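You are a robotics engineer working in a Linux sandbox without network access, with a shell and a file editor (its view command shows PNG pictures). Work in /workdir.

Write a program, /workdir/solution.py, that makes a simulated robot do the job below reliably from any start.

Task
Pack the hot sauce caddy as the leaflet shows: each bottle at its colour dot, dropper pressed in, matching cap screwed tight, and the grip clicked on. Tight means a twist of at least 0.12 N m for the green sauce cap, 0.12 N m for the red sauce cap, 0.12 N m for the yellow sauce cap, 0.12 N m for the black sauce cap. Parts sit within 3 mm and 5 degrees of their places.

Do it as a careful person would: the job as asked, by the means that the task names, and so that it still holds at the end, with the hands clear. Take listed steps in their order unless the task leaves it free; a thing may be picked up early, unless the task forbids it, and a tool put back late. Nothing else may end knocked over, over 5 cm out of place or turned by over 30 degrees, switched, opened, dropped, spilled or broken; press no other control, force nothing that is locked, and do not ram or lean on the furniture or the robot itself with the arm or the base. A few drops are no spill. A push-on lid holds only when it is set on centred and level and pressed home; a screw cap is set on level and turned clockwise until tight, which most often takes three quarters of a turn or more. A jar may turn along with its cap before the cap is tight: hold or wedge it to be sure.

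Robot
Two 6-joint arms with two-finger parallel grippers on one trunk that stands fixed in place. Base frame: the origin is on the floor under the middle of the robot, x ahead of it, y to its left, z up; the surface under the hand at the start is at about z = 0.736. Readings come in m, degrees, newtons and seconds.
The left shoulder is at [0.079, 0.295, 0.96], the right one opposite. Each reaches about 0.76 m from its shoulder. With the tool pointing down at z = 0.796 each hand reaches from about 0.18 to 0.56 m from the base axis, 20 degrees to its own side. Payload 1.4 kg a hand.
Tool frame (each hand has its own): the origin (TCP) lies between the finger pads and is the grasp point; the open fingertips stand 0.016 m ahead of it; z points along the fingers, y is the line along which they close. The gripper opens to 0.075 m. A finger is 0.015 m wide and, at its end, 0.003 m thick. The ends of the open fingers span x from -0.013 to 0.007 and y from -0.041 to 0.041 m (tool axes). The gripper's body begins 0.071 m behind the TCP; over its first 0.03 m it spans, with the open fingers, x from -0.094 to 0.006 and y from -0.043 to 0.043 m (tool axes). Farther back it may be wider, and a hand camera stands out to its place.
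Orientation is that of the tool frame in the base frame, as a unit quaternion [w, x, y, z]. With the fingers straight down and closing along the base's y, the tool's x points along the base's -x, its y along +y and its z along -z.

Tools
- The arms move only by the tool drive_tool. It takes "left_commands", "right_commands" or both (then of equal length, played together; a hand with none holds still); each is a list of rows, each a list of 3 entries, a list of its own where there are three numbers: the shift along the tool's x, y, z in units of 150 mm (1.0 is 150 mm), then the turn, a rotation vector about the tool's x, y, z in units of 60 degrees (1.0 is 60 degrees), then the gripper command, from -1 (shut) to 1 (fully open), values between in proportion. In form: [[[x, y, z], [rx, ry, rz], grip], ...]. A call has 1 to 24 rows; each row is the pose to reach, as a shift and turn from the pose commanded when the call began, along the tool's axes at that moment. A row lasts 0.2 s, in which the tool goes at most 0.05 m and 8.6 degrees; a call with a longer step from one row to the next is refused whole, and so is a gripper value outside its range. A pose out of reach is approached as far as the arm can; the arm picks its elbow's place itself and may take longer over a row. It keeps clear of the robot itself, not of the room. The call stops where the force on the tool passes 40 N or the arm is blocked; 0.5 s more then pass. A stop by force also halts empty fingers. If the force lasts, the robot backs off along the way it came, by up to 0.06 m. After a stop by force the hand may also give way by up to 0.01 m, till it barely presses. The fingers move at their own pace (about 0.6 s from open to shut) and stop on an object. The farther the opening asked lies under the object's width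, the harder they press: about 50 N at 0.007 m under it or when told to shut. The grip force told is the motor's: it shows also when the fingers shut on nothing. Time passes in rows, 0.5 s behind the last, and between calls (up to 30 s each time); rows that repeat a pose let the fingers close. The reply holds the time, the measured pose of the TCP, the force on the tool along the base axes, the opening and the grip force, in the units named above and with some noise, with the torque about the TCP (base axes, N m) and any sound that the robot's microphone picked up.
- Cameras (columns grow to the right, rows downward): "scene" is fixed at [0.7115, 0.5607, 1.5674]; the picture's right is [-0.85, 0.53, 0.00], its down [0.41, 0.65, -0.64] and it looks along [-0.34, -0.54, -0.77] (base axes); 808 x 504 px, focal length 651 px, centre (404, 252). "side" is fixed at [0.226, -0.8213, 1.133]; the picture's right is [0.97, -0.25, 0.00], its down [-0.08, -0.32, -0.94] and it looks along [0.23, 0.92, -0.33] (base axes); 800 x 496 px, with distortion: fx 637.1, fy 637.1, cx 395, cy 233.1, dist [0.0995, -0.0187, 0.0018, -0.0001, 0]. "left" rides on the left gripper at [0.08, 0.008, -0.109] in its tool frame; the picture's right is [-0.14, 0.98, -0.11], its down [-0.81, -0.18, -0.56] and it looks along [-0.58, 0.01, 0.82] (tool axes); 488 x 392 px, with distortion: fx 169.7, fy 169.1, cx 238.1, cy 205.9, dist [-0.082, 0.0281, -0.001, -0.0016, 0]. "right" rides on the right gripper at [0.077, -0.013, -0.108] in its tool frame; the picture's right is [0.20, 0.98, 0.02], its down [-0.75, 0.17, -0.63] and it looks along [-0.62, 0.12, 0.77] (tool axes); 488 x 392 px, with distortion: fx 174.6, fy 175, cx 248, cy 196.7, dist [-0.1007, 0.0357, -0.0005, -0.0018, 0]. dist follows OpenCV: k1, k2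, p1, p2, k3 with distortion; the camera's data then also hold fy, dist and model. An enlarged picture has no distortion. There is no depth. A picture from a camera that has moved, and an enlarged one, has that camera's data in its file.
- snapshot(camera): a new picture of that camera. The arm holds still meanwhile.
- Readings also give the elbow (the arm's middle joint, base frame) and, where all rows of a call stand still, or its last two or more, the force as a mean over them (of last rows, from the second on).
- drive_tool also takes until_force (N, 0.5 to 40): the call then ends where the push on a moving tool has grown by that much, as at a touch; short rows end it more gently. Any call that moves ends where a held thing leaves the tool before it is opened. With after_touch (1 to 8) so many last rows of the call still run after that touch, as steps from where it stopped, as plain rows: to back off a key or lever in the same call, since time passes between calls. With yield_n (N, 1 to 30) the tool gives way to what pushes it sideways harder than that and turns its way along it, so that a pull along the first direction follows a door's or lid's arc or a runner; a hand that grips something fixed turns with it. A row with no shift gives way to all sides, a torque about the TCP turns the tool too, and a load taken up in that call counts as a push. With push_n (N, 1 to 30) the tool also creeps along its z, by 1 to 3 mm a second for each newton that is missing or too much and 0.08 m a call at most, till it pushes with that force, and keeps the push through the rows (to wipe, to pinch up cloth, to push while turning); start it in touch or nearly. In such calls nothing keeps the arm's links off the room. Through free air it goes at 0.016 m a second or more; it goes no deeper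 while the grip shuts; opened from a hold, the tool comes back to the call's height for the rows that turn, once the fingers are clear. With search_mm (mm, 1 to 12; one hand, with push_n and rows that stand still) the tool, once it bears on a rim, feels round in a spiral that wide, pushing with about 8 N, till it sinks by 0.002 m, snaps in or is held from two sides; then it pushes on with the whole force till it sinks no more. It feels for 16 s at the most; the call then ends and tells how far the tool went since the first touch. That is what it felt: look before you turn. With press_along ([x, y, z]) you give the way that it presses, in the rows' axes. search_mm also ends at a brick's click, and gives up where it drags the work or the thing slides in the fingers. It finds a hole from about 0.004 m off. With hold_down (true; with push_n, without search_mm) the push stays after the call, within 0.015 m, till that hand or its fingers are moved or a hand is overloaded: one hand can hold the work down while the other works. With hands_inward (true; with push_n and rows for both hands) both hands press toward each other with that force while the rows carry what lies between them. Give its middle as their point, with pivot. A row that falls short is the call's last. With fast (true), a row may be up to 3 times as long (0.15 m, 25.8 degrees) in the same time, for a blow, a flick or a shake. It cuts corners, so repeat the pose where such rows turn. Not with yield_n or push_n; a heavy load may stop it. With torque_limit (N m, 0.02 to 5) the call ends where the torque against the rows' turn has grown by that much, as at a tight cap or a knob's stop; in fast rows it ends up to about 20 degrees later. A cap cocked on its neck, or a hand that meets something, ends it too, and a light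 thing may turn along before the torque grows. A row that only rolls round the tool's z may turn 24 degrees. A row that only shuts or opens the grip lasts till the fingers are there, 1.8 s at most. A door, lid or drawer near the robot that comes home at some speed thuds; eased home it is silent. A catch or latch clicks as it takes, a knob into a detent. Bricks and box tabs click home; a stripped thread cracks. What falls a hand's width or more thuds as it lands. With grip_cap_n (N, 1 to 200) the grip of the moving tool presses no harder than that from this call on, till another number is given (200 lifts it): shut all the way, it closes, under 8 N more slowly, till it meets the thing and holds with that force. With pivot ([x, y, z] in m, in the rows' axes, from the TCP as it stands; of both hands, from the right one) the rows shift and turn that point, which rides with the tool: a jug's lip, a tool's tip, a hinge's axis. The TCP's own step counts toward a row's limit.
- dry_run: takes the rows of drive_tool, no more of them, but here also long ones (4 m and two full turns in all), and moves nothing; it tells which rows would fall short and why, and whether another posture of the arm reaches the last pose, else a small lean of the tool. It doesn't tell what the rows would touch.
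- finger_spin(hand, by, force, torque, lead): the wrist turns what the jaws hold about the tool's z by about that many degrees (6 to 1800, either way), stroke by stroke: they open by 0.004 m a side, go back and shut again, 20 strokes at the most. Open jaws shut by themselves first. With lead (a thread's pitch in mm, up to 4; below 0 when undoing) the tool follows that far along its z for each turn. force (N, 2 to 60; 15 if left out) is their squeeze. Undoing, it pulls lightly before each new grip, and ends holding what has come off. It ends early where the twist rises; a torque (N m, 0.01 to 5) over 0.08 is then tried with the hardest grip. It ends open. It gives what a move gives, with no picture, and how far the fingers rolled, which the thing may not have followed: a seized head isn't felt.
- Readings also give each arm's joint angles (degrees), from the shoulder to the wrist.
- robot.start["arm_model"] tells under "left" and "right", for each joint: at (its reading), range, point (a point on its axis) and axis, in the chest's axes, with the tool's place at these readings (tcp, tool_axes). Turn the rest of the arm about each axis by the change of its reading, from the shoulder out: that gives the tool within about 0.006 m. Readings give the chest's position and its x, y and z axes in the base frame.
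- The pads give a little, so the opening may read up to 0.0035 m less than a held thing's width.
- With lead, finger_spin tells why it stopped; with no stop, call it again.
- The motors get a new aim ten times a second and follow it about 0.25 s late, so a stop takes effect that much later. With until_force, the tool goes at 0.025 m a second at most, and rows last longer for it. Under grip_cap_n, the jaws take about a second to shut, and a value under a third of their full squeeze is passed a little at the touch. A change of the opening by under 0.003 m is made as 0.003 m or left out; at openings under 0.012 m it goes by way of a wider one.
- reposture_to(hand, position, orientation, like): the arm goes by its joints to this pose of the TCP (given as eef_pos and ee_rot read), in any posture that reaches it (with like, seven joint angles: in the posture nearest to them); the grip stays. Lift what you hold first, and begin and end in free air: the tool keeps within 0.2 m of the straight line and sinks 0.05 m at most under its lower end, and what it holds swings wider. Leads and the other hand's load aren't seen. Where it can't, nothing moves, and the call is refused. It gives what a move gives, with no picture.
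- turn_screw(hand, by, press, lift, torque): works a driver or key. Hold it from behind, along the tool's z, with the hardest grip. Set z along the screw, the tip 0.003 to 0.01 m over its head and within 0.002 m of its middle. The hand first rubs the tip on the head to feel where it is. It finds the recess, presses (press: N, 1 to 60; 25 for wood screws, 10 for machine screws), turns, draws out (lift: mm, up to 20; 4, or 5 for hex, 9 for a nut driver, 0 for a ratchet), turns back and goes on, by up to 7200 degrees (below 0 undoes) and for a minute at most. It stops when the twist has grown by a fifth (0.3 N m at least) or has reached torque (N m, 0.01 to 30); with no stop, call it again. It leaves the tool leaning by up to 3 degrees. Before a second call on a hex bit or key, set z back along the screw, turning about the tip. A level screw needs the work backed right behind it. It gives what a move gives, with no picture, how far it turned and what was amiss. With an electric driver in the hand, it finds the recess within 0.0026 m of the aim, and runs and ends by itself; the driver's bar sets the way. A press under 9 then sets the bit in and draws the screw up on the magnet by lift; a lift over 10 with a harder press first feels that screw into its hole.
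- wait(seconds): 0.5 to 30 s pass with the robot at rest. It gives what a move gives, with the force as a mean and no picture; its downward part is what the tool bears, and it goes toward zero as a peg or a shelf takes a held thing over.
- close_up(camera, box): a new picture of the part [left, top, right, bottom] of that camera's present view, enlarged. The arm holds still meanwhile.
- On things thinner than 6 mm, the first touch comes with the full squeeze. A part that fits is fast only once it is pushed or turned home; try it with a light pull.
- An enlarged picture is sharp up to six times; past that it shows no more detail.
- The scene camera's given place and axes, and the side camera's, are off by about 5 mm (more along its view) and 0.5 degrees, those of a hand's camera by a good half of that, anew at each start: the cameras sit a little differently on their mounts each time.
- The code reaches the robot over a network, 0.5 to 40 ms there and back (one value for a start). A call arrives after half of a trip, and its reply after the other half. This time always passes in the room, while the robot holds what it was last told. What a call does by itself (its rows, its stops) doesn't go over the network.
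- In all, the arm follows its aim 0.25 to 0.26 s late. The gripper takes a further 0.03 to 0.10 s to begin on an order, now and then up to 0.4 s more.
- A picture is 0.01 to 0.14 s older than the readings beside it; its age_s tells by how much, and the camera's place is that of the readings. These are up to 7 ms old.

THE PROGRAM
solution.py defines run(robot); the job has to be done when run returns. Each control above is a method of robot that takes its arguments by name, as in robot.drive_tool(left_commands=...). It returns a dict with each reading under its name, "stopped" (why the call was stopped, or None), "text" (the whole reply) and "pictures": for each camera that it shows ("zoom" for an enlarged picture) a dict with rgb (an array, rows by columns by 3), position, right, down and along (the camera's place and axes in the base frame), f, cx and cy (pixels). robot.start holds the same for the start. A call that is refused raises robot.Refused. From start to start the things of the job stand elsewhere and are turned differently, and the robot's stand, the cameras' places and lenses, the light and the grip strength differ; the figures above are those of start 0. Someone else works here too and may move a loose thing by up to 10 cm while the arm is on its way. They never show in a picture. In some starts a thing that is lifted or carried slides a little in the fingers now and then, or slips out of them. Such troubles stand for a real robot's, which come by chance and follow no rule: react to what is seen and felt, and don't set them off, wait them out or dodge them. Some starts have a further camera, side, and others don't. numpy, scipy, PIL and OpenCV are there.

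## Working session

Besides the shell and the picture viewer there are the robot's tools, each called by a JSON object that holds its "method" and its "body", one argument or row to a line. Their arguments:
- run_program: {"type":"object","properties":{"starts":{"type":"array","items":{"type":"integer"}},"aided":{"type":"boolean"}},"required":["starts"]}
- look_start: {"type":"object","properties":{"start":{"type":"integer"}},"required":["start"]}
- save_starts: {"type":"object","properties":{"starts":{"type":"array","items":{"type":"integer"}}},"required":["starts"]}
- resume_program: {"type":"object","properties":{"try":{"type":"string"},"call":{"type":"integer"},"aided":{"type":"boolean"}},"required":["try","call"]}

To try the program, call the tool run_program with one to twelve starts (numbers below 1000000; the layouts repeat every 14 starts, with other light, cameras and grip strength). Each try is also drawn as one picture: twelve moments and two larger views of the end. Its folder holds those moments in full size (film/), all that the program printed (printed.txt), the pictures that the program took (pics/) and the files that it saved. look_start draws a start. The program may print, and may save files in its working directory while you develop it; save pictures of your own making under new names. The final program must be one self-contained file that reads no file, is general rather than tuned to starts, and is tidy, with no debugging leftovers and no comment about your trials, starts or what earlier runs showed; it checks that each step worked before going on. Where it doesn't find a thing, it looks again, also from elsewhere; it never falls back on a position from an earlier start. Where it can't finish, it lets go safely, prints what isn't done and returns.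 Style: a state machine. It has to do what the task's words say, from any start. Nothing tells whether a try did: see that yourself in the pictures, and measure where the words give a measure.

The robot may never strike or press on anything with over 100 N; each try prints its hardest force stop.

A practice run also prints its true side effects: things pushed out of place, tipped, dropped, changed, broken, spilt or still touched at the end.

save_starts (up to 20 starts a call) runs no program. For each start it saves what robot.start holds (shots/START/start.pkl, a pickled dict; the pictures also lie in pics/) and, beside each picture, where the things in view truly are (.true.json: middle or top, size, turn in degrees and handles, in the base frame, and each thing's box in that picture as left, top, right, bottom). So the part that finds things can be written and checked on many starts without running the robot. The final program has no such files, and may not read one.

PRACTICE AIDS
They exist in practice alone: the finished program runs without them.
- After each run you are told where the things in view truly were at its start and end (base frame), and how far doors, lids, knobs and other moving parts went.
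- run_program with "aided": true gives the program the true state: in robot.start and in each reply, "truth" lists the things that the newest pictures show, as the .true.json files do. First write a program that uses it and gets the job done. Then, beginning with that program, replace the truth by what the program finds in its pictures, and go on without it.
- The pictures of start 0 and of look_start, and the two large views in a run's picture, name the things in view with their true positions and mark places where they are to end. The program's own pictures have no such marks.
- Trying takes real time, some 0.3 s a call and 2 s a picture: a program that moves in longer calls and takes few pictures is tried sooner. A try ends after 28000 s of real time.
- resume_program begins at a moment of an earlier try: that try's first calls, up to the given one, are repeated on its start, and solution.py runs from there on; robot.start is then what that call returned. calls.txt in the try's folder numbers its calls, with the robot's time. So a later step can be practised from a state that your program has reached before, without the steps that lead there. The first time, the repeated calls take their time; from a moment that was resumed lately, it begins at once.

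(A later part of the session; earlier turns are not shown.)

View /workdir/tmp/a.png

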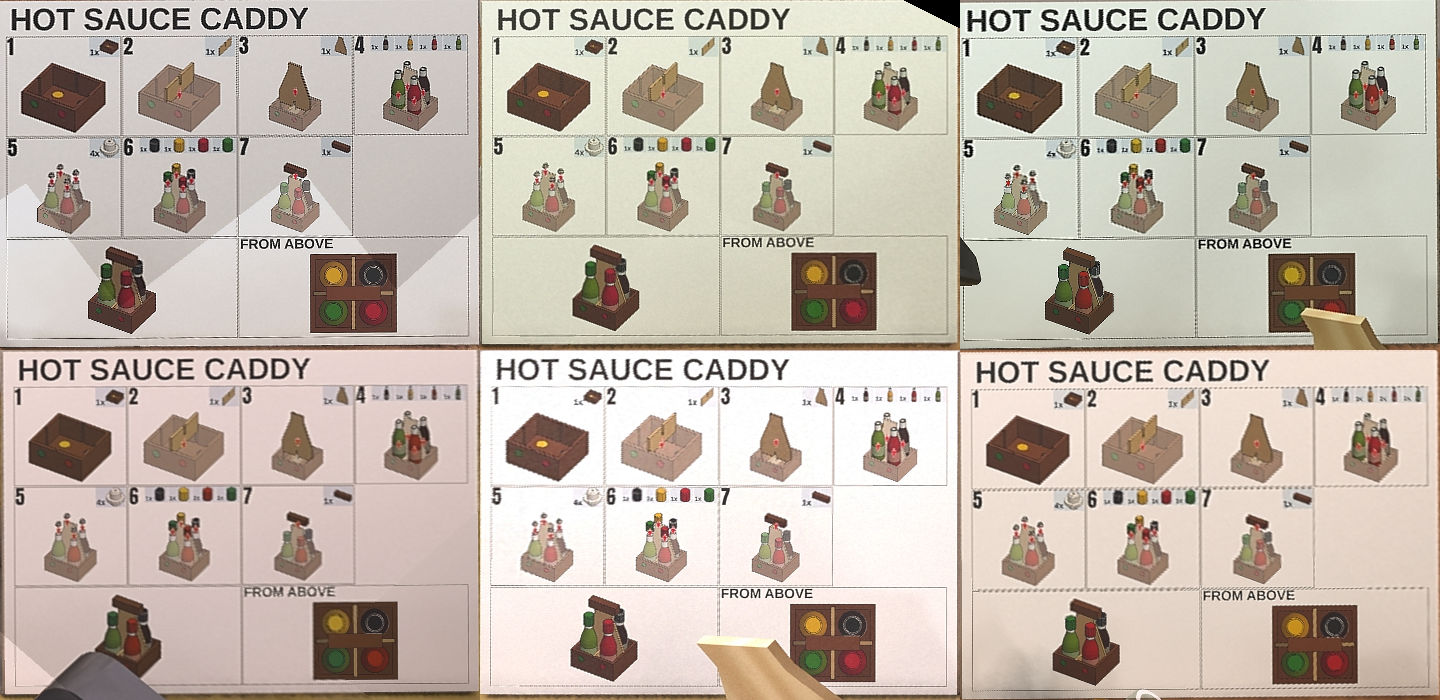

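```bash
cd /workdir && grep -l "left the tool\|LOST" runs/*/log.txt runs/*/printed.txt; for f in $(grep -l "left the tool\|LOST" runs/*/log.txt); do r=$(basename $(dirname $f)); grep -m2 "STOPPED\|LOST" $f | cut -c1-100; n=$(grep -m1 "STOPPED\|LOST" $f | sed 's/\].*//;s/\[//'); ./L $r $((n-12)) $((n+70)) 150 | grep "held \|grasp \|found\|heard" | grep -v "held thing" | head -4; done
```

```text
runs/030_start3/log.txt
runs/035_start3/log.txt
runs/035_start5/log.txt
runs/035_start6/log.txt
runs/035_start9/log.txt
runs/038_start2/log.txt
runs/038_start3/log.txt
runs/038_start5/log.txt
runs/041_start17/log.txt
runs/041_start22/log.txt
runs/043_start24/log.txt
runs/030_start3/printed.txt
runs/035_start3/printed.txt
runs/035_start5/printed.txt
runs/035_start6/printed.txt
runs/035_start9/printed.txt
runs/038_start2/printed.txt
runs/038_start3/printed.txt
runs/038_start5/printed.txt
runs/041_start17/printed.txt
runs/041_start22/printed.txt
runs/043_start24/printed.txt
runs/045_start39/printed.txt
[303] STOPPED stopped in row 6 (left hand): the held thing left the tool; the commanded pose is now 
[310] LOST black bottle
[297] grasp black bottle [489.2 200.0 811.7] yaw 0.0 tilt 0.0 | true [488.0 204.0 810.0] yaw -177.0 tilt 0 miss 0.5 gap 21.3 of 21.4
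[302] held black bottle [490.4 199.7 829.3] yaw -0.0 tilt 0.2 | true [489.0 204.0 827.0] yaw -177.0 tilt 0 [0.2 0.0 0.0] [-0.4 -0.5 0.6]
[1835] STOPPED stopped in row 16 (left hand): the held thing left the tool; the commanded pose is no
[1842] LOST red cap
[1829] grasp red cap [484.3 469.0 749.6] yaw -9.2 tilt 0.3 | true [483.0 473.0 748.0] yaw 124.0 tilt 0 miss 0.4 gap 25.8 of 26.6
[1834] held red cap [482.2 467.0 761.8] yaw -9.2 tilt 0.7 | true [481.0 472.0 760.0] yaw 124.0 tilt 0 [-0.1 -0.0 0.0] [-0.3 -0.1 0.2]
[1835] TEXT heard: thud
[1885] found red cap [574.5 147.0 749.3] yaw 123.0 tilt 179.8 | true [573.0 151.0 748.0] yaw 55.0 tilt 180
[772] STOPPED stopped in row 14 (right hand): the held thing left the tool; the commanded pose is no
[779] LOST dropper
[769] grasp dropper [483.9 -271.8 764.4] yaw -8.1 tilt 0.5 | true [487.0 -276.0 766.0] yaw -161.0 tilt 5 miss 0.8 gap 11.7 of 13.5
[771] held dropper [481.9 -272.0 774.9] yaw -8.2 tilt 1.3 | true [484.0 -277.0 777.0] yaw -161.0 tilt 5 [0.3 0.5 -0.0] [0.4 -0.2 1.6]
[772] TEXT heard: thud
[363] STOPPED stopped in row 5 (left hand): the held thing left the tool; the commanded pose is now 
[370] LOST black bottle
[362] grasp black bottle [540.3 326.1 814.1] yaw -7.2 tilt 0.2 | true [539.0 326.0 812.0] yaw -50.0 tilt 0 miss 0.5 gap 20.3 of 21.2
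[1068] STOPPED stopped in row 10 (right hand): the held thing left the tool; the commanded pose is n
[382] STOPPED stopped in row 5 (left hand): the held thing left the tool; the commanded pose is now 
[390] LOST red bottle
[381] grasp red bottle [421.7 133.9 823.4] yaw 170.9 tilt 0.1 | true [420.0 133.0 823.0] yaw 87.0 tilt 0 gap 20.9 of 21.1
[282] STOPPED stopped in row 5 (left hand): the held thing left the tool; the commanded pose is now 
[290] LOST black bottle
[281] grasp black bottle [489.1 200.7 810.9] yaw 174.1 tilt 0.1 | true [487.0 204.0 810.0] yaw -177.0 tilt 0 gap 21.0 of 21.5
[211] STOPPED stopped in row 13 (right hand): the held thing left the tool; the commanded pose is no
[219] LOST low divider
[211] TEXT heard: thud
[460] STOPPED stopped in row 5 (left hand): the held thing left the tool; the commanded pose is now 
[468] LOST red bottle
[459] grasp red bottle [624.9 275.7 809.8] yaw 174.0 tilt 0.1 | true [623.0 280.0 810.0] yaw 135.0 tilt 1 gap 21.0 of 21.5
[529] found red bottle [627.4 276.0 809.9] yaw -15.1 tilt 0.3 | true [626.0 280.0 810.0] yaw 135.0 tilt 0
[1202] STOPPED stopped in row 13 (left hand): the held thing left the tool; the commanded pose is no
[1202] TEXT heard: thud, thud, thud
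[1203] TEXT heard: thud
[597] STOPPED stopped in row 5 (left hand): the held thing left the tool; the commanded pose is now 
[605] LOST green bottle
[596] grasp green bottle [568.1 342.2 827.3] yaw -7.4 tilt 0.1 | true [568.0 345.0 826.0] yaw 142.0 tilt 0 gap 21.8 of 22.3
```

```bash
cd /workdir && wc -l src/*.py && grep -n "10.2, 12.8" src/*.py && cat ed.py && sed -n 1,400p src/40_arm.py
```

```text
   105 src/00_base.py
   115 src/10_shape.py
   402 src/20_vision.py
   319 src/30_kit.py
   332 src/40_arm.py
   222 src/50_station.py
   167 src/55_search.py
   306 src/60_plan.py
   342 src/70_skills.py
   271 src/80_job.py
  2581 total
src/30_kit.py:228:               from_above(0, 0, 10.2, 12.8) + from_aside(7.3, 20.4, -1), [lying(50), lying(118)])
import glob
def sub(name,a,b,count=1):
    p=glob.glob(f'/workdir/src/*{name}*.py')[0] if '.' not in name else '/workdir/'+name
    s=open(p).read(); assert a in s,(name,a[:60]); open(p,'w').write(s.replace(a,b) if count==0 else s.replace(a,b,count))
def between(name,a,b,new):
    p=glob.glob(f'/workdir/src/*{name}*.py')[0] if '.' not in name else '/workdir/'+name
    s=open(p).read(); i=s.index(a); j=s.index(b,i+1) if b else len(s); open(p,'w').write(s[:i]+new+s[j:])


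# ---------------------------------------------------------------- arms

WIDEST = 0.075


class Trouble(Exception):
    """A step went wrong and has to be taken up afresh."""


class Arm:
    """One arm: its kinematics, the errors of its readings, and how it is driven.

    The arm is also the frame of its tool. Its errors are six joint offsets, the measure of its sag,
    what its calibration is off by, and six small joint errors that fade as the arm moves on.
    """

    LOW = np.array([-147, -87, 17, -87.6, 3, -117.5]) * DEG
    HIGH = np.array([172, 117, 174, 87.6, 177, 117.5]) * DEG
    SPARE = np.array([1, 2, 12, 1.2, 1.5, 1.5]) * DEG
    STIFFNESS = np.array([80, 80, 80, 11, 10, 10])
    FRICTION = np.array([0.37, 1.12, 0.84, 0.62, 0.5, 0.5]) * DEG
    BACKLASH = np.array([0.17, 0.08, 0.02, 0.04, 0.05, 0.06]) * DEG
    SAG = np.array([0, 1.33, -0.12, 7.1, 16.2, 0]) * DEG
    COMPLIANCE = np.array([0, 0.06, 0.02, 0.36, 0.57, 0.7]) * DEG
    JITTER = np.array([0.06, 0.06, 0.06, 0.1, 0.12, 0.1]) * DEG
    SCATTER = np.array([0.11, 0.16, 0.22, 0.17, 0.11, 0.11]) * DEG
    LINKS = np.array([(20, 0, 0), (0, 0, 264), (-60, 0, 245), (0, 0, 74), (0, 0, 0), (44, 0, 166.2)]) * MM
    HAND = LINKS[-1]

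    def __init__(self, station, side):
        self.station, self.side, self.estimator = station, side, station.estimator
        self.sign = -1 if side == "left" else 1
        self.base = np.array([0.06, -0.3 * self.sign, 0.96])
        self.slots, self.calibration = self.estimator.add(self, 19), self.calibrated()
        self.errors = np.r_[0, 0.45 * DEG, 0.3 * DEG, 0, 0, 0, 1, np.zeros(12)]
        self.estimator.reset(self.slots, np.r_[np.array([0.5, 0.45, 0.4, 2.8, 1.8, 2.2]) * DEG, 0.07,
                                               spread(3, 3.5, 0.35, 0.3), self.JITTER])

        start = station.robot.start
        mount = inv(self.pose_in(start)) @ camera_pose(start["pictures"][side])
        self.mount = Frame(self.estimator, self, mount, spread(3.2, 4.5, 0.3, 0.3))
        self.fingers = [Body(finger_shape(u), self) for u in (-1, 1)]
        self.palm, self.stalk, self.wrist = (Body(s, self) for s in (palm_shape(), camera_shape(mount), wrist_shape()))
        fine, coarse = (self.fingers[1].shape.cloud(spacing * MM) for spacing in (5, 13))
        self.finger_points = np.vstack([fine[fine[:, 2] > -0.02], coarse[coarse[:, 2] <= -0.02]])
        self.palm_points = np.vstack([body.shape.cloud(18 * MM) for body in (self.palm, self.stalk)])
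        self.wrist_points = self.wrist.shape.cloud(24 * MM)

        self.held, self.width, self.opening, self.ajar, self.lost_aim = None, 0.0, WIDEST, 0.0, True
        self.push, self.sense, self.extra = np.zeros(6), np.zeros(6), np.zeros((2, 6))
        self.aim = self.q = self.joints_for(self.pose_in(start))
        self.read(start)

    # kinematics as the motors read them

    def chain(self, q):
        """The tool's pose, and for each joint its axis and a point on it."""
        R, p, joints = np.eye(3), self.base, []
        for angle, axis, link in zip(np.moveaxis(q - np.eye(6)[4] * np.pi / 2, -1, 0), (2, 1, 1, 1, 0, 2), self.LINKS):
            sense = 1 if axis == 1 else self.sign
            R = R @ rot(axis, sense * angle)
            joints.append((sense * R[..., axis], p))
            p = p + R @ link
        return pose(R, p), joints

    def forward(self, q):
        return self.chain(q)[0]

    def screws(self, q, at=0):
        """How each joint moves (three rows) and turns (three rows) the tool, told at a point of the room."""
        return np.stack([np.concatenate([np.cross(axis, at - p), axis], -1) for axis, p in self.chain(q)[1]], -1)

    def joints_for(self, T):
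        wrist = T[..., :3, 3] - T[..., :3, :3] @ self.HAND - self.base
        turn = heading(wrist)
        M = rot(2, -turn) @ T[..., :3, :3]
        pitch = np.arctan2(M[..., 0, 2], M[..., 2, 2]) % (2 * np.pi)
        out, up = norm(wrist[..., :2]) - 0.02 - 0.074 * np.sin(pitch), wrist[..., 2] - 0.074 * np.cos(pitch)
        upper, fore = 0.264, np.hypot(0.06, 0.245)
        bend = np.arccos(np.clip((out ** 2 + up ** 2 - upper ** 2 - fore ** 2) / (2 * upper * fore), -1, 1))
        shoulder = np.arctan2(out, up) - np.arctan2(fore * np.sin(bend), upper + fore * np.cos(bend))
        elbow = bend + np.arctan2(0.06, 0.245)
        yaw, roll = -np.arcsin(np.clip(M[..., 1, 2], -1, 1)), np.arctan2(M[..., 1, 0], M[..., 1, 1])
        return np.stack([self.sign * turn, shoulder, elbow, pitch - shoulder - elbow,
                         self.sign * yaw + np.pi / 2, self.sign * roll], -1)

    def spine(self, q):
        """Points along the arm, from the shoulder to the fingers."""
        upper = rot(2, self.sign * q[..., 0]) @ rot(1, q[..., 1]) @ [0, 0, 0.27]
        hand = np.moveaxis(apply(self.forward(q), [-self.HAND * [1, 1, 1.5], -0.3 * self.HAND]), -2, 0)
        joints = [self.base + 0 * upper, self.base + upper, *hand]
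        return np.concatenate([np.linspace(a, b, 5, axis=-2)[..., 1:, :] for a, b in zip(joints, joints[1:])], -2)

    def jacobian(self, q):
        return self.screws(q, self.forward(q)[:3, 3])

    def levers(self, q, middle=(-0.04, 0, -0.14)):
        """The lever about each joint of the hand's weight, or of another that rides on the tool."""
        T, joints = self.chain(q)
        x, y = np.moveaxis(T[..., :2, :] @ [*middle, 1], -1, 0)
        return np.stack([axis[..., 1] * (x - p[..., 0]) - axis[..., 0] * (y - p[..., 1]) for axis, p in joints], -1)

    def burden(self, q):
        """The torque of the held part about each joint."""
        if not self.held:
            return 0
        middle = apply(self.held.frame.T, [self.held.shape.centre * self.held.scale])[0]
        return self.held.kind.weight * self.held.scale ** 3 * self.levers(q, middle)

    def slack(self, q):
        """How far the joints are from their nearest limit."""
        return (np.minimum(q - self.LOW, self.HIGH - q) - self.SPARE).min(-1)

    @staticmethod
    def sweep(a, b):
        """About how far the hand's farthest point travels between two sets of joints."""
        step = b - a
        return np.hypot(norm(step * [0.45, 0.3, 0.25, 0.05, 0.2, 0.12]), 0.2 * step[..., 1:4].sum(-1))

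    # the true pose

    def calibrated(self):
        """The twist by which the robot's own calibration makes up for each error where the hand mostly works."""
        middle, rest = np.array([0.43, -0.29 * self.sign, 0.88]), np.eye(6)
        points = middle + corners((-0.08, 0.08), (-0.08, 0.08), (-0.04, 0.04))
        moves = np.vstack([np.hstack([np.eye(3), -cross_matrix(p)]) for p in points])
        misses = np.vstack([self.jacobian(q)[:3] @ np.column_stack([np.eye(6), self.SAG * self.levers(q)])
                            for q in self.joints_for(pose(DOWN, points))])
        rest[:3, 3:] = cross_matrix(middle)
        return np.hstack([-np.linalg.pinv(moves) @ misses, rest, np.zeros((6, 6))])

    def offsets(self, q, errors):
        """True joint angles less their readings. The calibration turns no joint by more than 0.15 rad."""
        turns = np.linalg.solve(self.screws(q) + 1e-9 * np.eye(6), (errors @ self.calibration.T)[..., None])[..., 0]
        turns /= np.maximum(np.abs(turns).max(-1, keepdims=True) / 0.15, 1)
        sag = self.SAG * self.levers(q) + self.COMPLIANCE * self.burden(q)
        return turns + errors[..., :6] + errors[..., 6:7] * sag + errors[..., 13:]

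    def world(self):
        errors = self.errors + self.estimator.x[self.slots]
        if not np.array_equal(errors, self._errors):
            *others, q = self.q + self.offsets(self.q, errors + 1e-7 * np.eye(20, 19)) - self.BACKLASH * self.sense
            self._errors, self._world, self._twist = errors, self.forward(q), self.screws(q) @ (others - q).T / 1e-7
        return self._world

    def twist(self):
        self.world()
        return np.pad(self._twist, ((0, 0), (self.slots.start, len(self.estimator.x) - self.slots.stop)))

    def absorb(self):
        self.errors = self.errors + self.estimator.x[self.slots]

    def rough_solve(self, T, rounds=2):
        """The joint readings that put the tool truly at each pose, but for the backlash."""
        q = true = self.joints_for(T)
        for _ in range(rounds):
            q = true - self.offsets(q, self.errors)
        return q

    def solve(self, T):
        q = self.rough_solve(T, 7)
        step = q + self.BACKLASH * self.sense - self.q
        return q + self.BACKLASH * np.where(np.abs(step) > 0.02 * DEG, np.sign(step), self.sense)

    def nearest(self, T):
        """The joints within their limits that bring the fingers nearest to where a tool pose has them."""
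        q, limits, points = self.rough_solve(T), (self.LOW + DEG, self.HIGH - DEG), PAD + 0.04 * circle(4)
        if np.array_equal(q, np.clip(q, *limits)):
            return q
        return least_squares(lambda q: apply(self.predict(q) - T, points).ravel(), np.clip(q, *limits),
                             bounds=limits, method="dogbox", max_nfev=5).x

    def predict(self, q):
        """About where the tool truly is at joint readings."""
        return self.forward(q + self.offsets(q, self.errors))

    def hides(self, points, eye, grow):
        """Whether the upper arm or the forearm lies between each point and the eye."""
        links = self._links - eye
        along = unit(points - eye) @ links.T
        aside = np.sum(links ** 2, 1) - along ** 2
        return ((aside < (0.042 + grow) ** 2) & (along > 0) & (along < norm(points - eye)[:, None])).any(1)

    def exerting(self, q, force, at):
        """The lead of the joints' aim that exerts a force at a point."""
        return self.jacobian(q).T @ np.r_[force, np.cross(at - self.predict(q)[:3, 3], force)] / self.STIFFNESS

    def unrolled(self, q):
        """The wrist's frame in the tool's axes."""
        return pose(rot(2, -self.sign * q[..., 5]), -self.HAND * [1, 0, 0])

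    def hand_at(self, q, opening):
        """The bodies of the hand as they would stand at joint readings."""
        table = self.station.table
        tool = inv(table.world()) @ self.predict(q)
        offsets = [pose(p=(0, -opening / 2, 0)), pose(p=(0, opening / 2, 0)), np.eye(4), np.eye(4), self.unrolled(q)]
        return [Body(body.shape, table, tool @ offset)
                for body, offset in zip([*self.fingers, self.palm, self.stalk, self.wrist], offsets)]

    def hand_cloud(self, q, opening):
        """Points on the hand at joint readings."""
        finger, tool = self.finger_points + [0, opening / 2, 0], self.predict(q)
        return np.concatenate([apply(tool, np.vstack([finger, finger * [1, -1, 1], self.palm_points])),
                               apply(tool @ self.unrolled(q), self.wrist_points)], -2)

    def cloud(self, q):
        """Points on the hand as it is now, and on what it holds, at joint readings."""
        if not self.held:
            return self.hand_cloud(q, max(self.opening, self.gap))
        load = apply(self.predict(q) @ inv(self.world()) @ self.held.sized, self.held.kind.cloud)
        return np.concatenate([self.hand_cloud(q, self.gap), load], -2)

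    # readings and commands

    def pose_in(self, reply):
        R = Rotation.from_quat(np.roll(reply[self.side + "_ee_rot"], -1)).as_matrix()
        return pose(R, reply[self.side + "_eef_pos"])

    def read(self, reply):
        q, T = np.delete(reply[self.side + "_joint angles"], 2) * DEG, self.pose_in(reply)
        F = shifted(self.forward(q), reply["chest position"] - self.base * UP)
        weights = np.repeat([1 / 1.4e-4, 1 / 0.002], 3)
        J = self.jacobian(q)
        miss = np.r_[T[:3, 3] - F[:3, 3], to_rotvec(T[:3, :3] @ F[:3, :3].T)]
        q += np.linalg.solve(J.T * weights ** 2 @ J + np.eye(6) / (0.1 * DEG) ** 2, J.T @ (weights ** 2 * miss))
        keep = np.exp(-np.abs(q - self.q).sum() / (60 * DEG))
        self.errors[13:] *= keep
        self.estimator.fade(slice(self.slots.start + 13, self.slots.stop), keep, self.JITTER)
        self.sense = np.clip(self.sense + (q - self.q) / self.BACKLASH, -1, 1)
        self.q, self._errors, self._links = q, None, self.spine(q)[:8]
        self.gap = reply[self.side + "_finger_gap"]
        if reply.get("stopped") or f"{self.side} hand out of reach" in reply.get("text", ""):
            self.aim, self.lost_aim = q, True
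        self.torque = np.array(reply[self.side + "_ft_torque"])
        self.force = np.array(reply.get(self.side + "_mean force") or reply[self.side + "_force"])
        self.wrist.offset = self.unrolled(q)
        for u, finger in zip((-1, 1), self.fingers):
            finger.offset = pose(p=(0, u * (self.gap + MM) / 2, 0))

    def commands(self, aims):
        """Joint aims as the argument that the robot takes."""
        grip = float(np.clip(2 * self.opening / WIDEST - 1, -1, 1))
        return {self.side + "_commands": [[(T[:3, 3] / 0.15).tolist(), (to_rotvec(T[:3, :3]) / (60 * DEG)).tolist(), grip]
                                          for T in inv(self.forward(self.aim)) @ self.forward(np.array(aims))]}

    def send(self, aims, **options):
        """Plays rows of joint aims."""
        aims, rows = np.clip(aims, self.LOW, self.HIGH), []
        for a, b in zip([self.aim, *aims], aims):
            step = inv(self.forward(a)) @ self.forward(b)
            count = int(max(norm(step[:3, 3]) / 0.045, norm(to_rotvec(step[:3, :3])) / (7.7 * DEG))) + 1
            rows += list(np.linspace(a, b, count + 1)[1:])
        for first in range(0, len(rows), 24):
            chunk = rows[first:first + 24]
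            reply = self.station.call("drive_tool", **self.commands(chunk), **options)
            if reply["stopped"] or "out of reach" in reply["text"]:
                raise Trouble(f"the {self.side} arm was stopped: {reply['stopped'] or 'out of reach'}")
            self.aim = chunk[-1]

    def regain_aim(self):
        """After a stop the commanded pose is only roughly known; an absolute move makes it exact again."""
        aim = np.clip(self.q, self.LOW + DEG, self.HIGH - DEG)
        T = self.forward(aim)
        with contextlib.suppress(self.station.robot.Refused):
            self.station.call("reposture_to", hand=self.side, position=T[:3, 3].tolist(),
                              orientation=np.roll(Rotation.from_matrix(T[:3, :3]).as_quat(), 1).tolist(),
                              like=np.insert(aim / DEG, 2, 0).tolist())
            self.aim, self.lost_aim = aim, False
        debug("regain", self.side, "REFUSED" * self.lost_aim, (self.q - aim) / DEG)  # DEV

    def lead(self, q, sense):
        """How far the aim has to lie ahead of joints that slide in the given sense, or stand."""
        width = self.FRICTION.copy()
        width[1] *= np.clip(self.levers(q)[1] / 0.35, 0.5, 1.6)
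        lead = sense * width + (self.extra[0] * (1 - sense) + self.extra[1] * (1 + sense)) / 2
        return lead - self.burden(q) / self.STIFFNESS

    def follow(self, path, push=np.zeros(6), shy=0.0, rest=2, free=False):
        """Takes the joints along a path, leading each by its friction; push is a further lead that presses.

        After a move through free air, the leads are corrected by where the joints have stopped.
        """
        aims, start, anchor, sense = [], self.q, self.q, np.zeros(6)
        for q, ahead in zip(path, [*path[1:], path[-1]]):
            moving = np.abs(ahead - anchor) > 0.02 * DEG
            sense, anchor = np.where(moving, np.sign(ahead - anchor), sense), np.where(moving, ahead, anchor)
            aims.append(q + self.lead(q, sense) - shy * sense * self.SCATTER)
        pushes = np.linspace(self.push, push, len(aims) + 1)[1:] if np.ndim(push) == 1 else np.array(push)
        self.push = pushes[-1]
        self.send([*(aims + pushes), *[aims[-1] + self.push] * rest])
        debug_move(self, start, path, sense, shy, free)  # DEV
        if free:
            miss = np.clip(self.aim - self.q - self.lead(self.q, sense), -3 * self.SCATTER, 3 * self.SCATTER)
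            stuck = np.abs(self.q - start) < 0.03 * DEG
            miss[stuck] = (sense * np.maximum(sense * miss, 1.2 * self.SCATTER))[stuck]
            self.extra = np.clip(self.extra + 0.4 * miss * [sense < 0, sense > 0], -0.9 * DEG, 0.9 * DEG)

    def settle(self, T, tolerance, points=0.02 * circle(4), lenient=UP * 0.5, patience=5):
        """Moves as few joints as will do until points that ride on the tool are where pose T puts them.

        The longer the vector lenient, the less a miss along it counts. After some tries the tolerance grows.
        """
        weights = np.eye(3) - np.outer(lenient, lenient)
        for attempt in itertools.count():
            here = apply(self.world(), points)
            miss = (apply(T, points) - here) @ weights
            worst, allowed = norm(miss).max(), tolerance * 1.3 ** max(attempt - patience, 0)
            trail = [*trail, worst / MM] if attempt else [worst / MM]  # DEV
            debug("  settle", np.array(trail)) if attempt and (worst < allowed or allowed > 3.5 * MM) else 0  # DEV
            if worst < allowed:
                return
            if allowed > 3.5 * MM:
                raise Trouble(f"something holds the {self.side} hand back")
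            if attempt == 4 and worst > 2 * MM:
                self.regain_aim()
            if worst > 3 * MM:
                self.follow(np.linspace(self.q, self.solve(T), 4)[1:], rest=1, free=True)
                continue
            J = self.jacobian(self.q).T[:, None]
            A = ((J[..., :3] + np.cross(J[..., 3:], here - self.world()[:3, 3])) @ weights).reshape(6, -1).T
            options = [(np.inf, (0,) * 6)]
            for used in list(itertools.product((0, 1), repeat=6))[1:]:
                B = A * used
                step = np.linalg.solve(B.T @ B + 0.03 ** 2 * np.eye(6), B.T @ miss.ravel())
                if self.slack(self.q + step) > min(self.slack(self.q), -0.3 * DEG) - 1e-6:
                    left = np.sum((B @ step - miss.ravel()) ** 2) + 0.1 * np.sum((B * self.SCATTER) ** 2)
                    options.append((left, tuple(step)))
            step = np.array(min(options)[1])
            step += self.BACKLASH * (np.sign(step) - self.sense) * (step != 0)
            self.follow([self.q + step], shy=0.4, rest=1, free=True)
```

```bash
cd /workdir && cat src/60_plan.py
```

```text
# ---------------------------------------------------------------- planning

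ROOMY, TAKING_GAP, LEAVING_GAP, RETURN_GAP = 0.03, 0.016, 0.008, 0.006
STROKE_STEP, RELEASE_COST = 5 * DEG, 40
BEST_REACH = 0.39  # how far ahead both hands have the most freedom at the height of the caps


def lifted(tools, height):
    """Tool poses moved as nearly upward as goes without moving along the line of closing."""
    closing = tools[..., :3, 1]
    return shifted(tools, height * unit(UP - closing * closing[..., 2:]))


def elbow_room(spines, other):
    """How far an arm in each posture is from where the robot would stop it for the other arm's sake."""
    return norm(spines[..., :9, None, :] - other[:8]).min((-1, -2)) - 0.172


def longest_run(flags):
    """The indices of the longest unbroken run of true flags in a ring."""
    breaks = np.flatnonzero(~np.r_[False, flags, flags, False])
    k = np.diff(breaks).argmax()
    return np.arange(breaks[k], breaks[k + 1] - 1) % len(flags)


class Planner:
    """Chooses grasps and paths that the arms can reach and that touch nothing."""

    def __init__(self, station, without=None):
        self.station, self.without = station, without

    def obstacles(self, arm, ignore=()):
        """The trunk and all that is known but for some parts, the arm's load, and what sits on them."""
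        spared = [arm.held, self.without, *ignore]
        return [self.station.trunk] + [part for part in self.station.known() if not part.rides_on(spared)]

    def clearance(self, points, obstacles, margins=0.0, table=True):
        """For each set of points, the least room between them and the table or an obstacle."""
        room = np.minimum(points[..., 2] - self.station.level * table, 2 * ROOMY)
        for body in obstacles:
            sized = body.sized
            box = apply(sized, body.shape.vertices)
            low, high = box.min(0) - 1.4 * ROOMY, box.max(0) + 1.4 * ROOMY
            near = np.nonzero((points[..., 1] > low[1]) & (points[..., 1] < high[1]) & (points[..., 2] < high[2]))
            inside = ((points[near] > low) & (points[near] < high)).all(-1)
            near = tuple(index[inside] for index in near)
            for first in range(0, inside.sum(), 20000):
                some = tuple(index[first:first + 20000] for index in near)
                room[some] = np.minimum(room[some], body.shape.distance(apply(inv(sized), points[some])))
        return np.minimum((room - margins).min(-1), ROOMY)

    def rate(self, arm, tools, opening, obstacles, lift, most=60):
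        """The cost of having the hand at each pose and raising it from there.

        It is infinite where the hand can't be, and for all but the likeliest poses of each row.
        """
        q = arm.rough_solve(np.stack([tools, lifted(tools, lift)]))
        slack, (_, _, elbow, _, yaw, roll) = arm.slack(q), np.moveaxis(q[0], -1, 0)
        cost = np.tensordot((1.5, 0.7), 0.012 / (np.maximum(slack, 0) + 0.012), 1)
        cost += 4 * np.maximum(1.1 - elbow, 0) ** 2 + 0.3 * (yaw - np.pi / 2) ** 2 + 0.25 * (yaw - np.pi / 2) ** 6
        cost += 0.08 * roll ** 2 + (np.maximum(arm.sign * tools[..., 1, 3] - 0.14, 0) / 0.055) ** 2
        for T in self.station.mishaps:
            cost += 2 * np.exp(-np.sum(((tools - T) / [0.6, 0.6, 0.6, 0.05]) ** 2, (-1, -2)))
        cost[slack.min(0) < 0] = np.inf
        cost[cost.argsort().argsort() >= most] = np.inf
        able = np.isfinite(cost)
        if able.any():
            points = arm.hand_cloud(q[:, able], opening)
            from_pads = norm(apply(inv(tools[able][0]), points[0, 0])[:, ::2])
            room = self.clearance(points, obstacles, np.interp(from_pads, (0.02, 0.07), (0, 4 * MM))).min(0)
            cost[able] += np.where(room > 0, 0.006 / (np.abs(room) + 0.002), np.inf)
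        return cost

    def holds(self, arm, part, grasp, poses, gap, lift):
        """For each pose of a part, the cost of the best way to have a grasp on it, and the tool in the part's axes."""
        holds = part.kind.turns @ grasp.tool(part.scale)
        tools, opening = np.asarray(poses)[:, None] @ holds, min(grasp.width * part.scale + gap, WIDEST)
        cost = self.rate(arm, tools, opening, self.obstacles(arm, [part]), lift, 60 // len(poses) + 2)
        lever = np.cross((part.kind.cloud.mean(0) - grasp.point) @ grasp.R, [0, 1, 0])
        cost += (part.kind.weight * tools[..., 2, :3] @ lever / 0.05) ** 2
        return cost.min(1), holds[cost.argmin(1)]

    def transfer(self, part, goals, rise, drop, penalties=0, grasps=None):
        """The arm and grasp that take a part from where it is to the best of some goals, and the cost.

        The goal is given in the table's frame.
        """
        best = SimpleNamespace(cost=np.inf)
        for grasp, arm in itertools.product(sorted(grasps or part.kind.grasps, key=lambda g: g.cost), self.station.arms):
            if grasp.cost + np.min(penalties) >= best.cost:
                break
            (taking,), (hold,) = self.holds(arm, part, grasp, [part.pose], TAKING_GAP, rise)
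            if grasp.cost + taking < best.cost:
                cost = grasp.cost + taking + self.holds(arm, part, grasp, goals, LEAVING_GAP, drop)[0] + penalties
                if cost.min() < best.cost:
                    best = SimpleNamespace(cost=cost.min(), arm=arm, hold=hold, width=grasp.width * part.scale,
                                           rise=rise, goal=inv(self.station.table.world()) @ goals[cost.argmin()])
        return best

    def delivery(self, part):
        """The transfer of a part straight to its seat."""
        rise, drop = (2 * MM, 0.01) if part.entered else (part.kind.rise, part.depth + 0.004)
        capped = any(cap.base is part and cap.tight for cap in self.station.caps)
        goals = shifted(part.seat, part.releases[:, None] * UP)
        return self.transfer(part, goals, rise, drop, RELEASE_COST * part.releases, CAPPED_GRASPS if capped else None)

    def effort(self, part):
        """About what it costs to get a part to its seat, straight or by a detour."""
        return min(self.delivery(part).cost, 6 + self.transfer(part, [part.pose], part.kind.rise, 0).cost)

    def leaving(self, arm, goals, drop):
        """The cost of setting an arm's load down as it is held: at each goal, in each of its turns."""
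        tools = np.reshape(goals, (-1, 1, 4, 4)) @ arm.held.kind.turns @ inv(arm.held.frame.local())
        return self.rate(arm, tools, arm.gap + LEAVING_GAP, self.obstacles(arm), drop, 60 // (len(goals) + 1) + 3)

    def seating(self, arm):
        """The cost of letting an arm's load go in its seat: at each height, in each of its turns."""
        part, heights = arm.held, arm.held.releases[:, None]
        return self.leaving(arm, shifted(part.seat, heights * UP), part.depth) + RELEASE_COST * heights

    def room_for(self, part, poses, others):
        """How far a part would be from the other things at each pose."""
        others = [other for other in others if other is not part]
        return np.concatenate([self.clearance(apply(some, part.kind.cloud * part.scale), others, table=False)
                               for some in np.array_split(poses, len(poses) // 250 + 1)])

    def overhang(self, spots):
        """How far spots lie outside the area that the things on the table span."""
        things = [apply(part.sized, part.shape.vertices) for part in self.station.known() if part.kind is not LEAFLET]
        hull = ConvexHull(np.vstack(things)[:, :2]).equations
        return (spots[:, :2] @ hull[:, :2].T + hull[:, 2]).max(1)

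    def berthing(self):
        """The transfer of the caddy to a free place on the table where both hands can work on it."""
        station = self.station
        x, y, yaw = corners(np.arange(-4, 7) / 100, np.arange(-24, 25) / 200, np.arange(-24, 25, 6) * DEG).T
        poses = pose(rot(2, yaw), np.column_stack([x + BEST_REACH, y, 0 * x + station.level]))
        cost = (x / 0.03) ** 2 + (y / 0.08) ** 2 + (yaw / (14 * DEG)) ** 2
        cost += (np.maximum(self.overhang(poses[:, :3, 3]) + 0.03, 0) / 0.01) ** 2
        cost += np.interp(self.room_for(station.caddy, poses, station.known()), (0, 0.004, 0.012, 0.03), (50, 5, 1, 0))
        chosen = np.argsort(cost)[:30]
        return self.transfer(station.caddy, poses[chosen], 0.018, 0.015, cost[chosen])

    def stops(self, part, most_tilt=np.inf, shun=()):
        """Poses in which a part can be put aside, well away from some parts.

        They are on the bare table or where it or something else has stood. The tall divider is never stood up.
        """
        station, kind, known, random = self.station, part.kind, self.station.known(), np.random.default_rng(0)
        bare, former = station.workspace(0.035), station.spots + [part.spot()] * (part.frame.parent is station.table)
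        places = (bare[self.overhang(bare) < -0.02], known), (former, [other for other in known if other.kind.grasps])
        stops = []
        for rest in [R for R in kind.rests[kind is TALL_DIVIDER:] if tilt_of(R) < most_tilt]:
            yaws = np.arange(12) * np.pi / 6 if abs(rest[2, 2]) < 0.99 else np.arange(1 if kind.round else 4) * np.pi / 4
            resting, free = np.array([kind.resting(R, part.scale, kind.cloud.mean(0)) for R in rot(2, yaws) @ rest]), []
            for spots, others in places:
                poses = shifted(resting, np.reshape(spots, (-1, 1, 3))).reshape(-1, 4, 4)
                free += [T for T in poses[self.room_for(part, poses, others) > 0.012]
                         if all(norm((T[:3, 3] - other.centre)[:2]) > 0.125 for other in shun)]
            stops += sorted(free, key=lambda T: abs(T[0, 3] - BEST_REACH) + 0.1 * random.random())[:50]
        return np.reshape(stops, (-1, 4, 4))

    def staging(self, part, shun=()):
        """The transfer of a part to a free spot from which it gets to its seat in one or two more."""
        station, stops = self.station, self.stops(part, tilt_of(part.pose) + 20 * DEG, shun)
        if not len(stops):
            return SimpleNamespace(cost=np.inf)
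        costs = np.array([self.holds(arm, part, grasp, [*stops, part.seat], TAKING_GAP, 0.025)[0] + grasp.cost / 2
                          for grasp, arm in itertools.product(part.kind.grasps, station.arms)])
        hops = (costs[:, :-1, None] + costs[:, None]).min(0) + 2
        onward = np.minimum(hops[:, -1], (hops[:, :-1] + hops[:, -1]).min(1))
        plan = self.transfer(part, stops, part.kind.rise, 0.015, onward)
        if np.isinf(plan.cost) and part.kind.small:
            plan = self.transfer(part, np.array([self.leaning(part, T) for T in stops]), part.kind.rise, 0.015, onward)
        return plan

    @staticmethod
    def leaning(part, T):
        """A pose from which a small part tips back into a resting one when it is let go."""
        points, leaned = part.kind.cloud * part.scale, T @ pose(lying(25))
        return shifted(leaned, (apply(T, points)[:, 2].min() - apply(leaned, points)[:, 2].min()) * UP)

    def strokes(self, arm, cap, ignore):
        """For each grasp on a cap, with more and with less room to spare: its cost, tool poses clockwise round the
        origin, the joints and the hand's points when the cap is screwed down, and at which poses the hand is free."""
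        turns = pose(rot(2, np.arange(0, -2 * np.pi, -STROKE_STEP)))
        places = apply(cap.base.sized, np.outer((SCREWED_DOWN, cap.fitting.height + 3), UP * MM))
        for grasp in CAP_GRASPS:
            tools = turns @ grasp.tool(cap.scale)
            q = arm.rough_solve(shifted(tools, places[:, None]))
            points, able = arm.hand_cloud(q[0], grasp.width * cap.scale + RETURN_GAP), arm.slack(q).min(0) > 0
            room = np.zeros(len(tools))
            room[able] = self.clearance(points[able], self.obstacles(arm, ignore))
            for margin, risk in ((3 * MM, 0), (MM, 2.5)):
                yield 14 * (grasp.slant - 0.24) ** 2 + risk, tools, q[0], points, room > margin

    def screwing(self, cap):
        """How one hand holds a bottle and the other turns its cap, and the cost."""
        station, best, bottle = self.station, SimpleNamespace(cost=np.inf), cap.base
        width, tops = SHOULDER_GRASPS[0].width * bottle.scale, [part for part in station.parts if part.base is bottle]
        holds = np.array([pose(rot(2, np.arange(72) * 5 * DEG)) @ grasp.tool(bottle.scale) for grasp in SHOULDER_GRASPS])
        for turner, holder in itertools.permutations(station.arms):
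            costs = self.rate(holder, bottle.pose @ holds, width + TAKING_GAP, self.obstacles(holder, [bottle]), 0.04, 12)
            strokes = list(self.strokes(turner, cap, tops)) if np.isfinite(costs).any() else ()
            for holding, hold in zip(costs[np.isfinite(costs)], holds[np.isfinite(costs)]):
                q = holder.rough_solve(bottle.pose @ hold)
                hand = holder.hand_at(q, width)
                for turning, tools, path, points, free in strokes:
                    room = elbow_room(turner.spine(path), holder.spine(q))
                    free = free & (room > -0.04)
                    if holding + turning + 40 / np.clip(free.sum() - 1, 1, 18) >= best.cost:
                        continue
                    free[free] = self.clearance(points[free], hand) > 5 * MM
                    for run in (longest_run(flags)[:19] for flags in (free, free & (room > 0.02))):
                        cost = holding + turning + 40 / max(len(run) - 1, 1) + 40 * np.max(0.04 - room[run], initial=0)
                        if len(run) > 4 and cost < best.cost and station.allows(holder, q, path[run]):
                            best = SimpleNamespace(cost=cost, arm=holder, hold=hold, width=width,
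                                                   turner=turner, stroke=tools[run])
        return best

    def vantage(self, arm, points, not_near=()):
        """Joints that keep an arm aside and out of the fixed cameras' sight, with its own camera on the points."""
        station, camera = self.station, self.station.cameras[arm.side]
        x, y, z, yaw, slant, roll = np.random.default_rng(0).uniform(
            (0.2, 0.3, 0.25, -0.8, 0, -0.5), (0.4, 0.53, 0.4, 1.2, 0.9, 1.6), (2500, 6)).T
        q = arm.joints_for(pose(rot(2, yaw * arm.sign) @ DOWN @ rot(1, -slant) @ rot(2, -roll * arm.sign),
                                np.column_stack([x, -y * arm.sign, z + station.level])))
        q = q[(arm.slack(q) > 2 * DEG) & (q[:, 1] > -18 * DEG) & (np.abs(arm.spine(q)[..., 1]).min(1) > 0.29)]
        mount = arm.mount.local()
        in_tool = apply(inv(arm.predict(q)), points)
        local = apply(inv(mount), in_tool)
        pixels = camera.pixels(local)
        seen = ((pixels > 15) & (pixels < camera.size - 15)).all(-1)
        for body in (*arm.fingers, arm.palm):
            eye, *ends = apply(inv(body.offset), np.vstack([mount[:3, 3], in_tool[seen]]))
            seen[seen] = ~body.shape.hides(np.array(ends), eye, 8 * MM)
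        worth = (seen * np.minimum(0.4 / norm(local), 1) ** 2).mean(1)
        for fixed in station.fixed_cameras():
            eye = fixed.frame.world()[:3, 3]
            spine = arm.spine(q) - eye
            aside = np.sum(spine ** 2, -1)[..., None] - (spine @ unit(points - eye).T) ** 2
            worth -= (aside < 0.075 ** 2).any(1).mean(1)
        for eye in not_near:
            worth -= np.exp(-(norm(apply(arm.predict(q), [mount[:3, 3]])[:, 0] - eye) / 0.09) ** 2)
        return q[worth.argmax()]

    def raised(self, arm, q, height, nearer=0.0):
        """Joints that hold the hand higher, and nearer if asked. Where the arm's reach ends, it leans, then comes nearer."""
        T, steps = lifted(arm.predict(q), height) @ pose(p=PAD), np.arange(60)[:, None]
        inward = unit((arm.base - T[:3, 3]) * [1, 1, 0])
        leans = to_matrix(np.minimum(steps, 12) * DEG * np.cross(UP, inward))
        shifts = (nearer + 0.005 * np.maximum(steps - 12, 0)) * inward
        options = pose(leans @ T[:3, :3], T[:3, 3] + shifts) @ pose(p=-PAD)
        _, _, elbow, wrist, _, _ = arm.rough_solve(options).T
        able = (elbow > min(q[2], arm.LOW[2] + arm.SPARE[2])) & ((wrist < arm.HIGH[3] - DEG) | (steps[:, 0] >= 12))
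        return arm.nearest(options[able.argmax()])

    def waypoints(self, arm, ends):
        """Joints over both ends of a move, and scattered round the way between them."""
        over = [self.raised(arm, q, *detour) for q in ends
                for detour in itertools.product((0.03, 0.06, 0.1, 0.15, 0.21), (0, 0.04))]
        shares, *shifts = np.random.default_rng(len(self.station.mishaps)).uniform(
            (-0.4, -0.12, -0.09, 0), (1.4, 0.09, 0.09, 0.2), (50, 4)).T
        between = arm.predict(ends[0] + np.outer(np.clip(shares, 0, 1), ends[1] - ends[0]))
        return np.vstack([over, np.clip(arm.rough_solve(shifted(between, np.transpose(shifts))),
                                        arm.LOW + arm.SPARE, arm.HIGH - arm.SPARE)])

    def route(self, arm, goal):
        """Joint waypoints to a goal: a short way on which the hand and its load keep well clear of everything."""
        other, ends = self.station.partner(arm), np.array([arm.q, goal])
        obstacles, at_ends = self.obstacles(arm) + other.hand_at(other.q, other.gap), arm.cloud(ends)
        crowded = min(elbow_room(arm.spine(ends), other.spine(other.q)).min() - 0.01, 0)

        def room(q, points):
            return np.minimum(self.clearance(points, obstacles), elbow_room(arm.spine(q), other.spine(other.q)) - crowded)

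        def toll(a, b):
            q = np.linspace(a, b, int(arm.sweep(a, b) / 0.012) + 2)
            points = arm.cloud(q)
            free, away = room(q, points), norm(points - at_ends[:, None]).min(-1)
            least = [np.interp(d, (0.02, 0.06, 0.15), (r, max(r, 0), 4 * MM)) for d, r in zip(away, granted)]
            if (free < np.min(least, 0)).any():
                return np.inf
            return 10 * arm.sweep(a, b) * np.mean(np.maximum(1 - free / 0.026, 0) ** 2)

        granted, nodes = np.minimum(room(ends, at_ends) - 2 * MM, 4 * MM), self.waypoints(arm, ends)
        nodes = np.vstack([ends, nodes[room(nodes, arm.cloud(nodes)) > granted.min()]])
        cost, checked = arm.sweep(nodes, nodes[:, None]) + 0.04, np.eye(len(nodes), dtype=bool)
        for _ in range(600):
            remaining, onward = dijkstra(cost * np.where(checked, 1, 1.15), indices=1, return_predecessors=True)
            if np.isinf(remaining[0]):
                break
            way = [0]
            while way[-1] != 1:
                way.append(onward[way[-1]])
            legs = [leg for leg in zip(way, way[1:]) if not checked[leg]]
            if not legs:
                debug("route", arm.side, "cost %.2f" % remaining[0], room(ends, at_ends) / MM, _, np.array(way))  # DEV
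                return nodes[way[1:]]
            a, b = min(legs, key=cost.__getitem__)
            cost[a, b] = cost[b, a] = cost[a, b] + toll(nodes[a], nodes[b])
            checked[a, b] = checked[b, a] = True
        debug("route", arm.side, "NONE", room(ends, at_ends) / MM, _)  # DEV
        raise Trouble(f"the {arm.side} arm has no free way")
```

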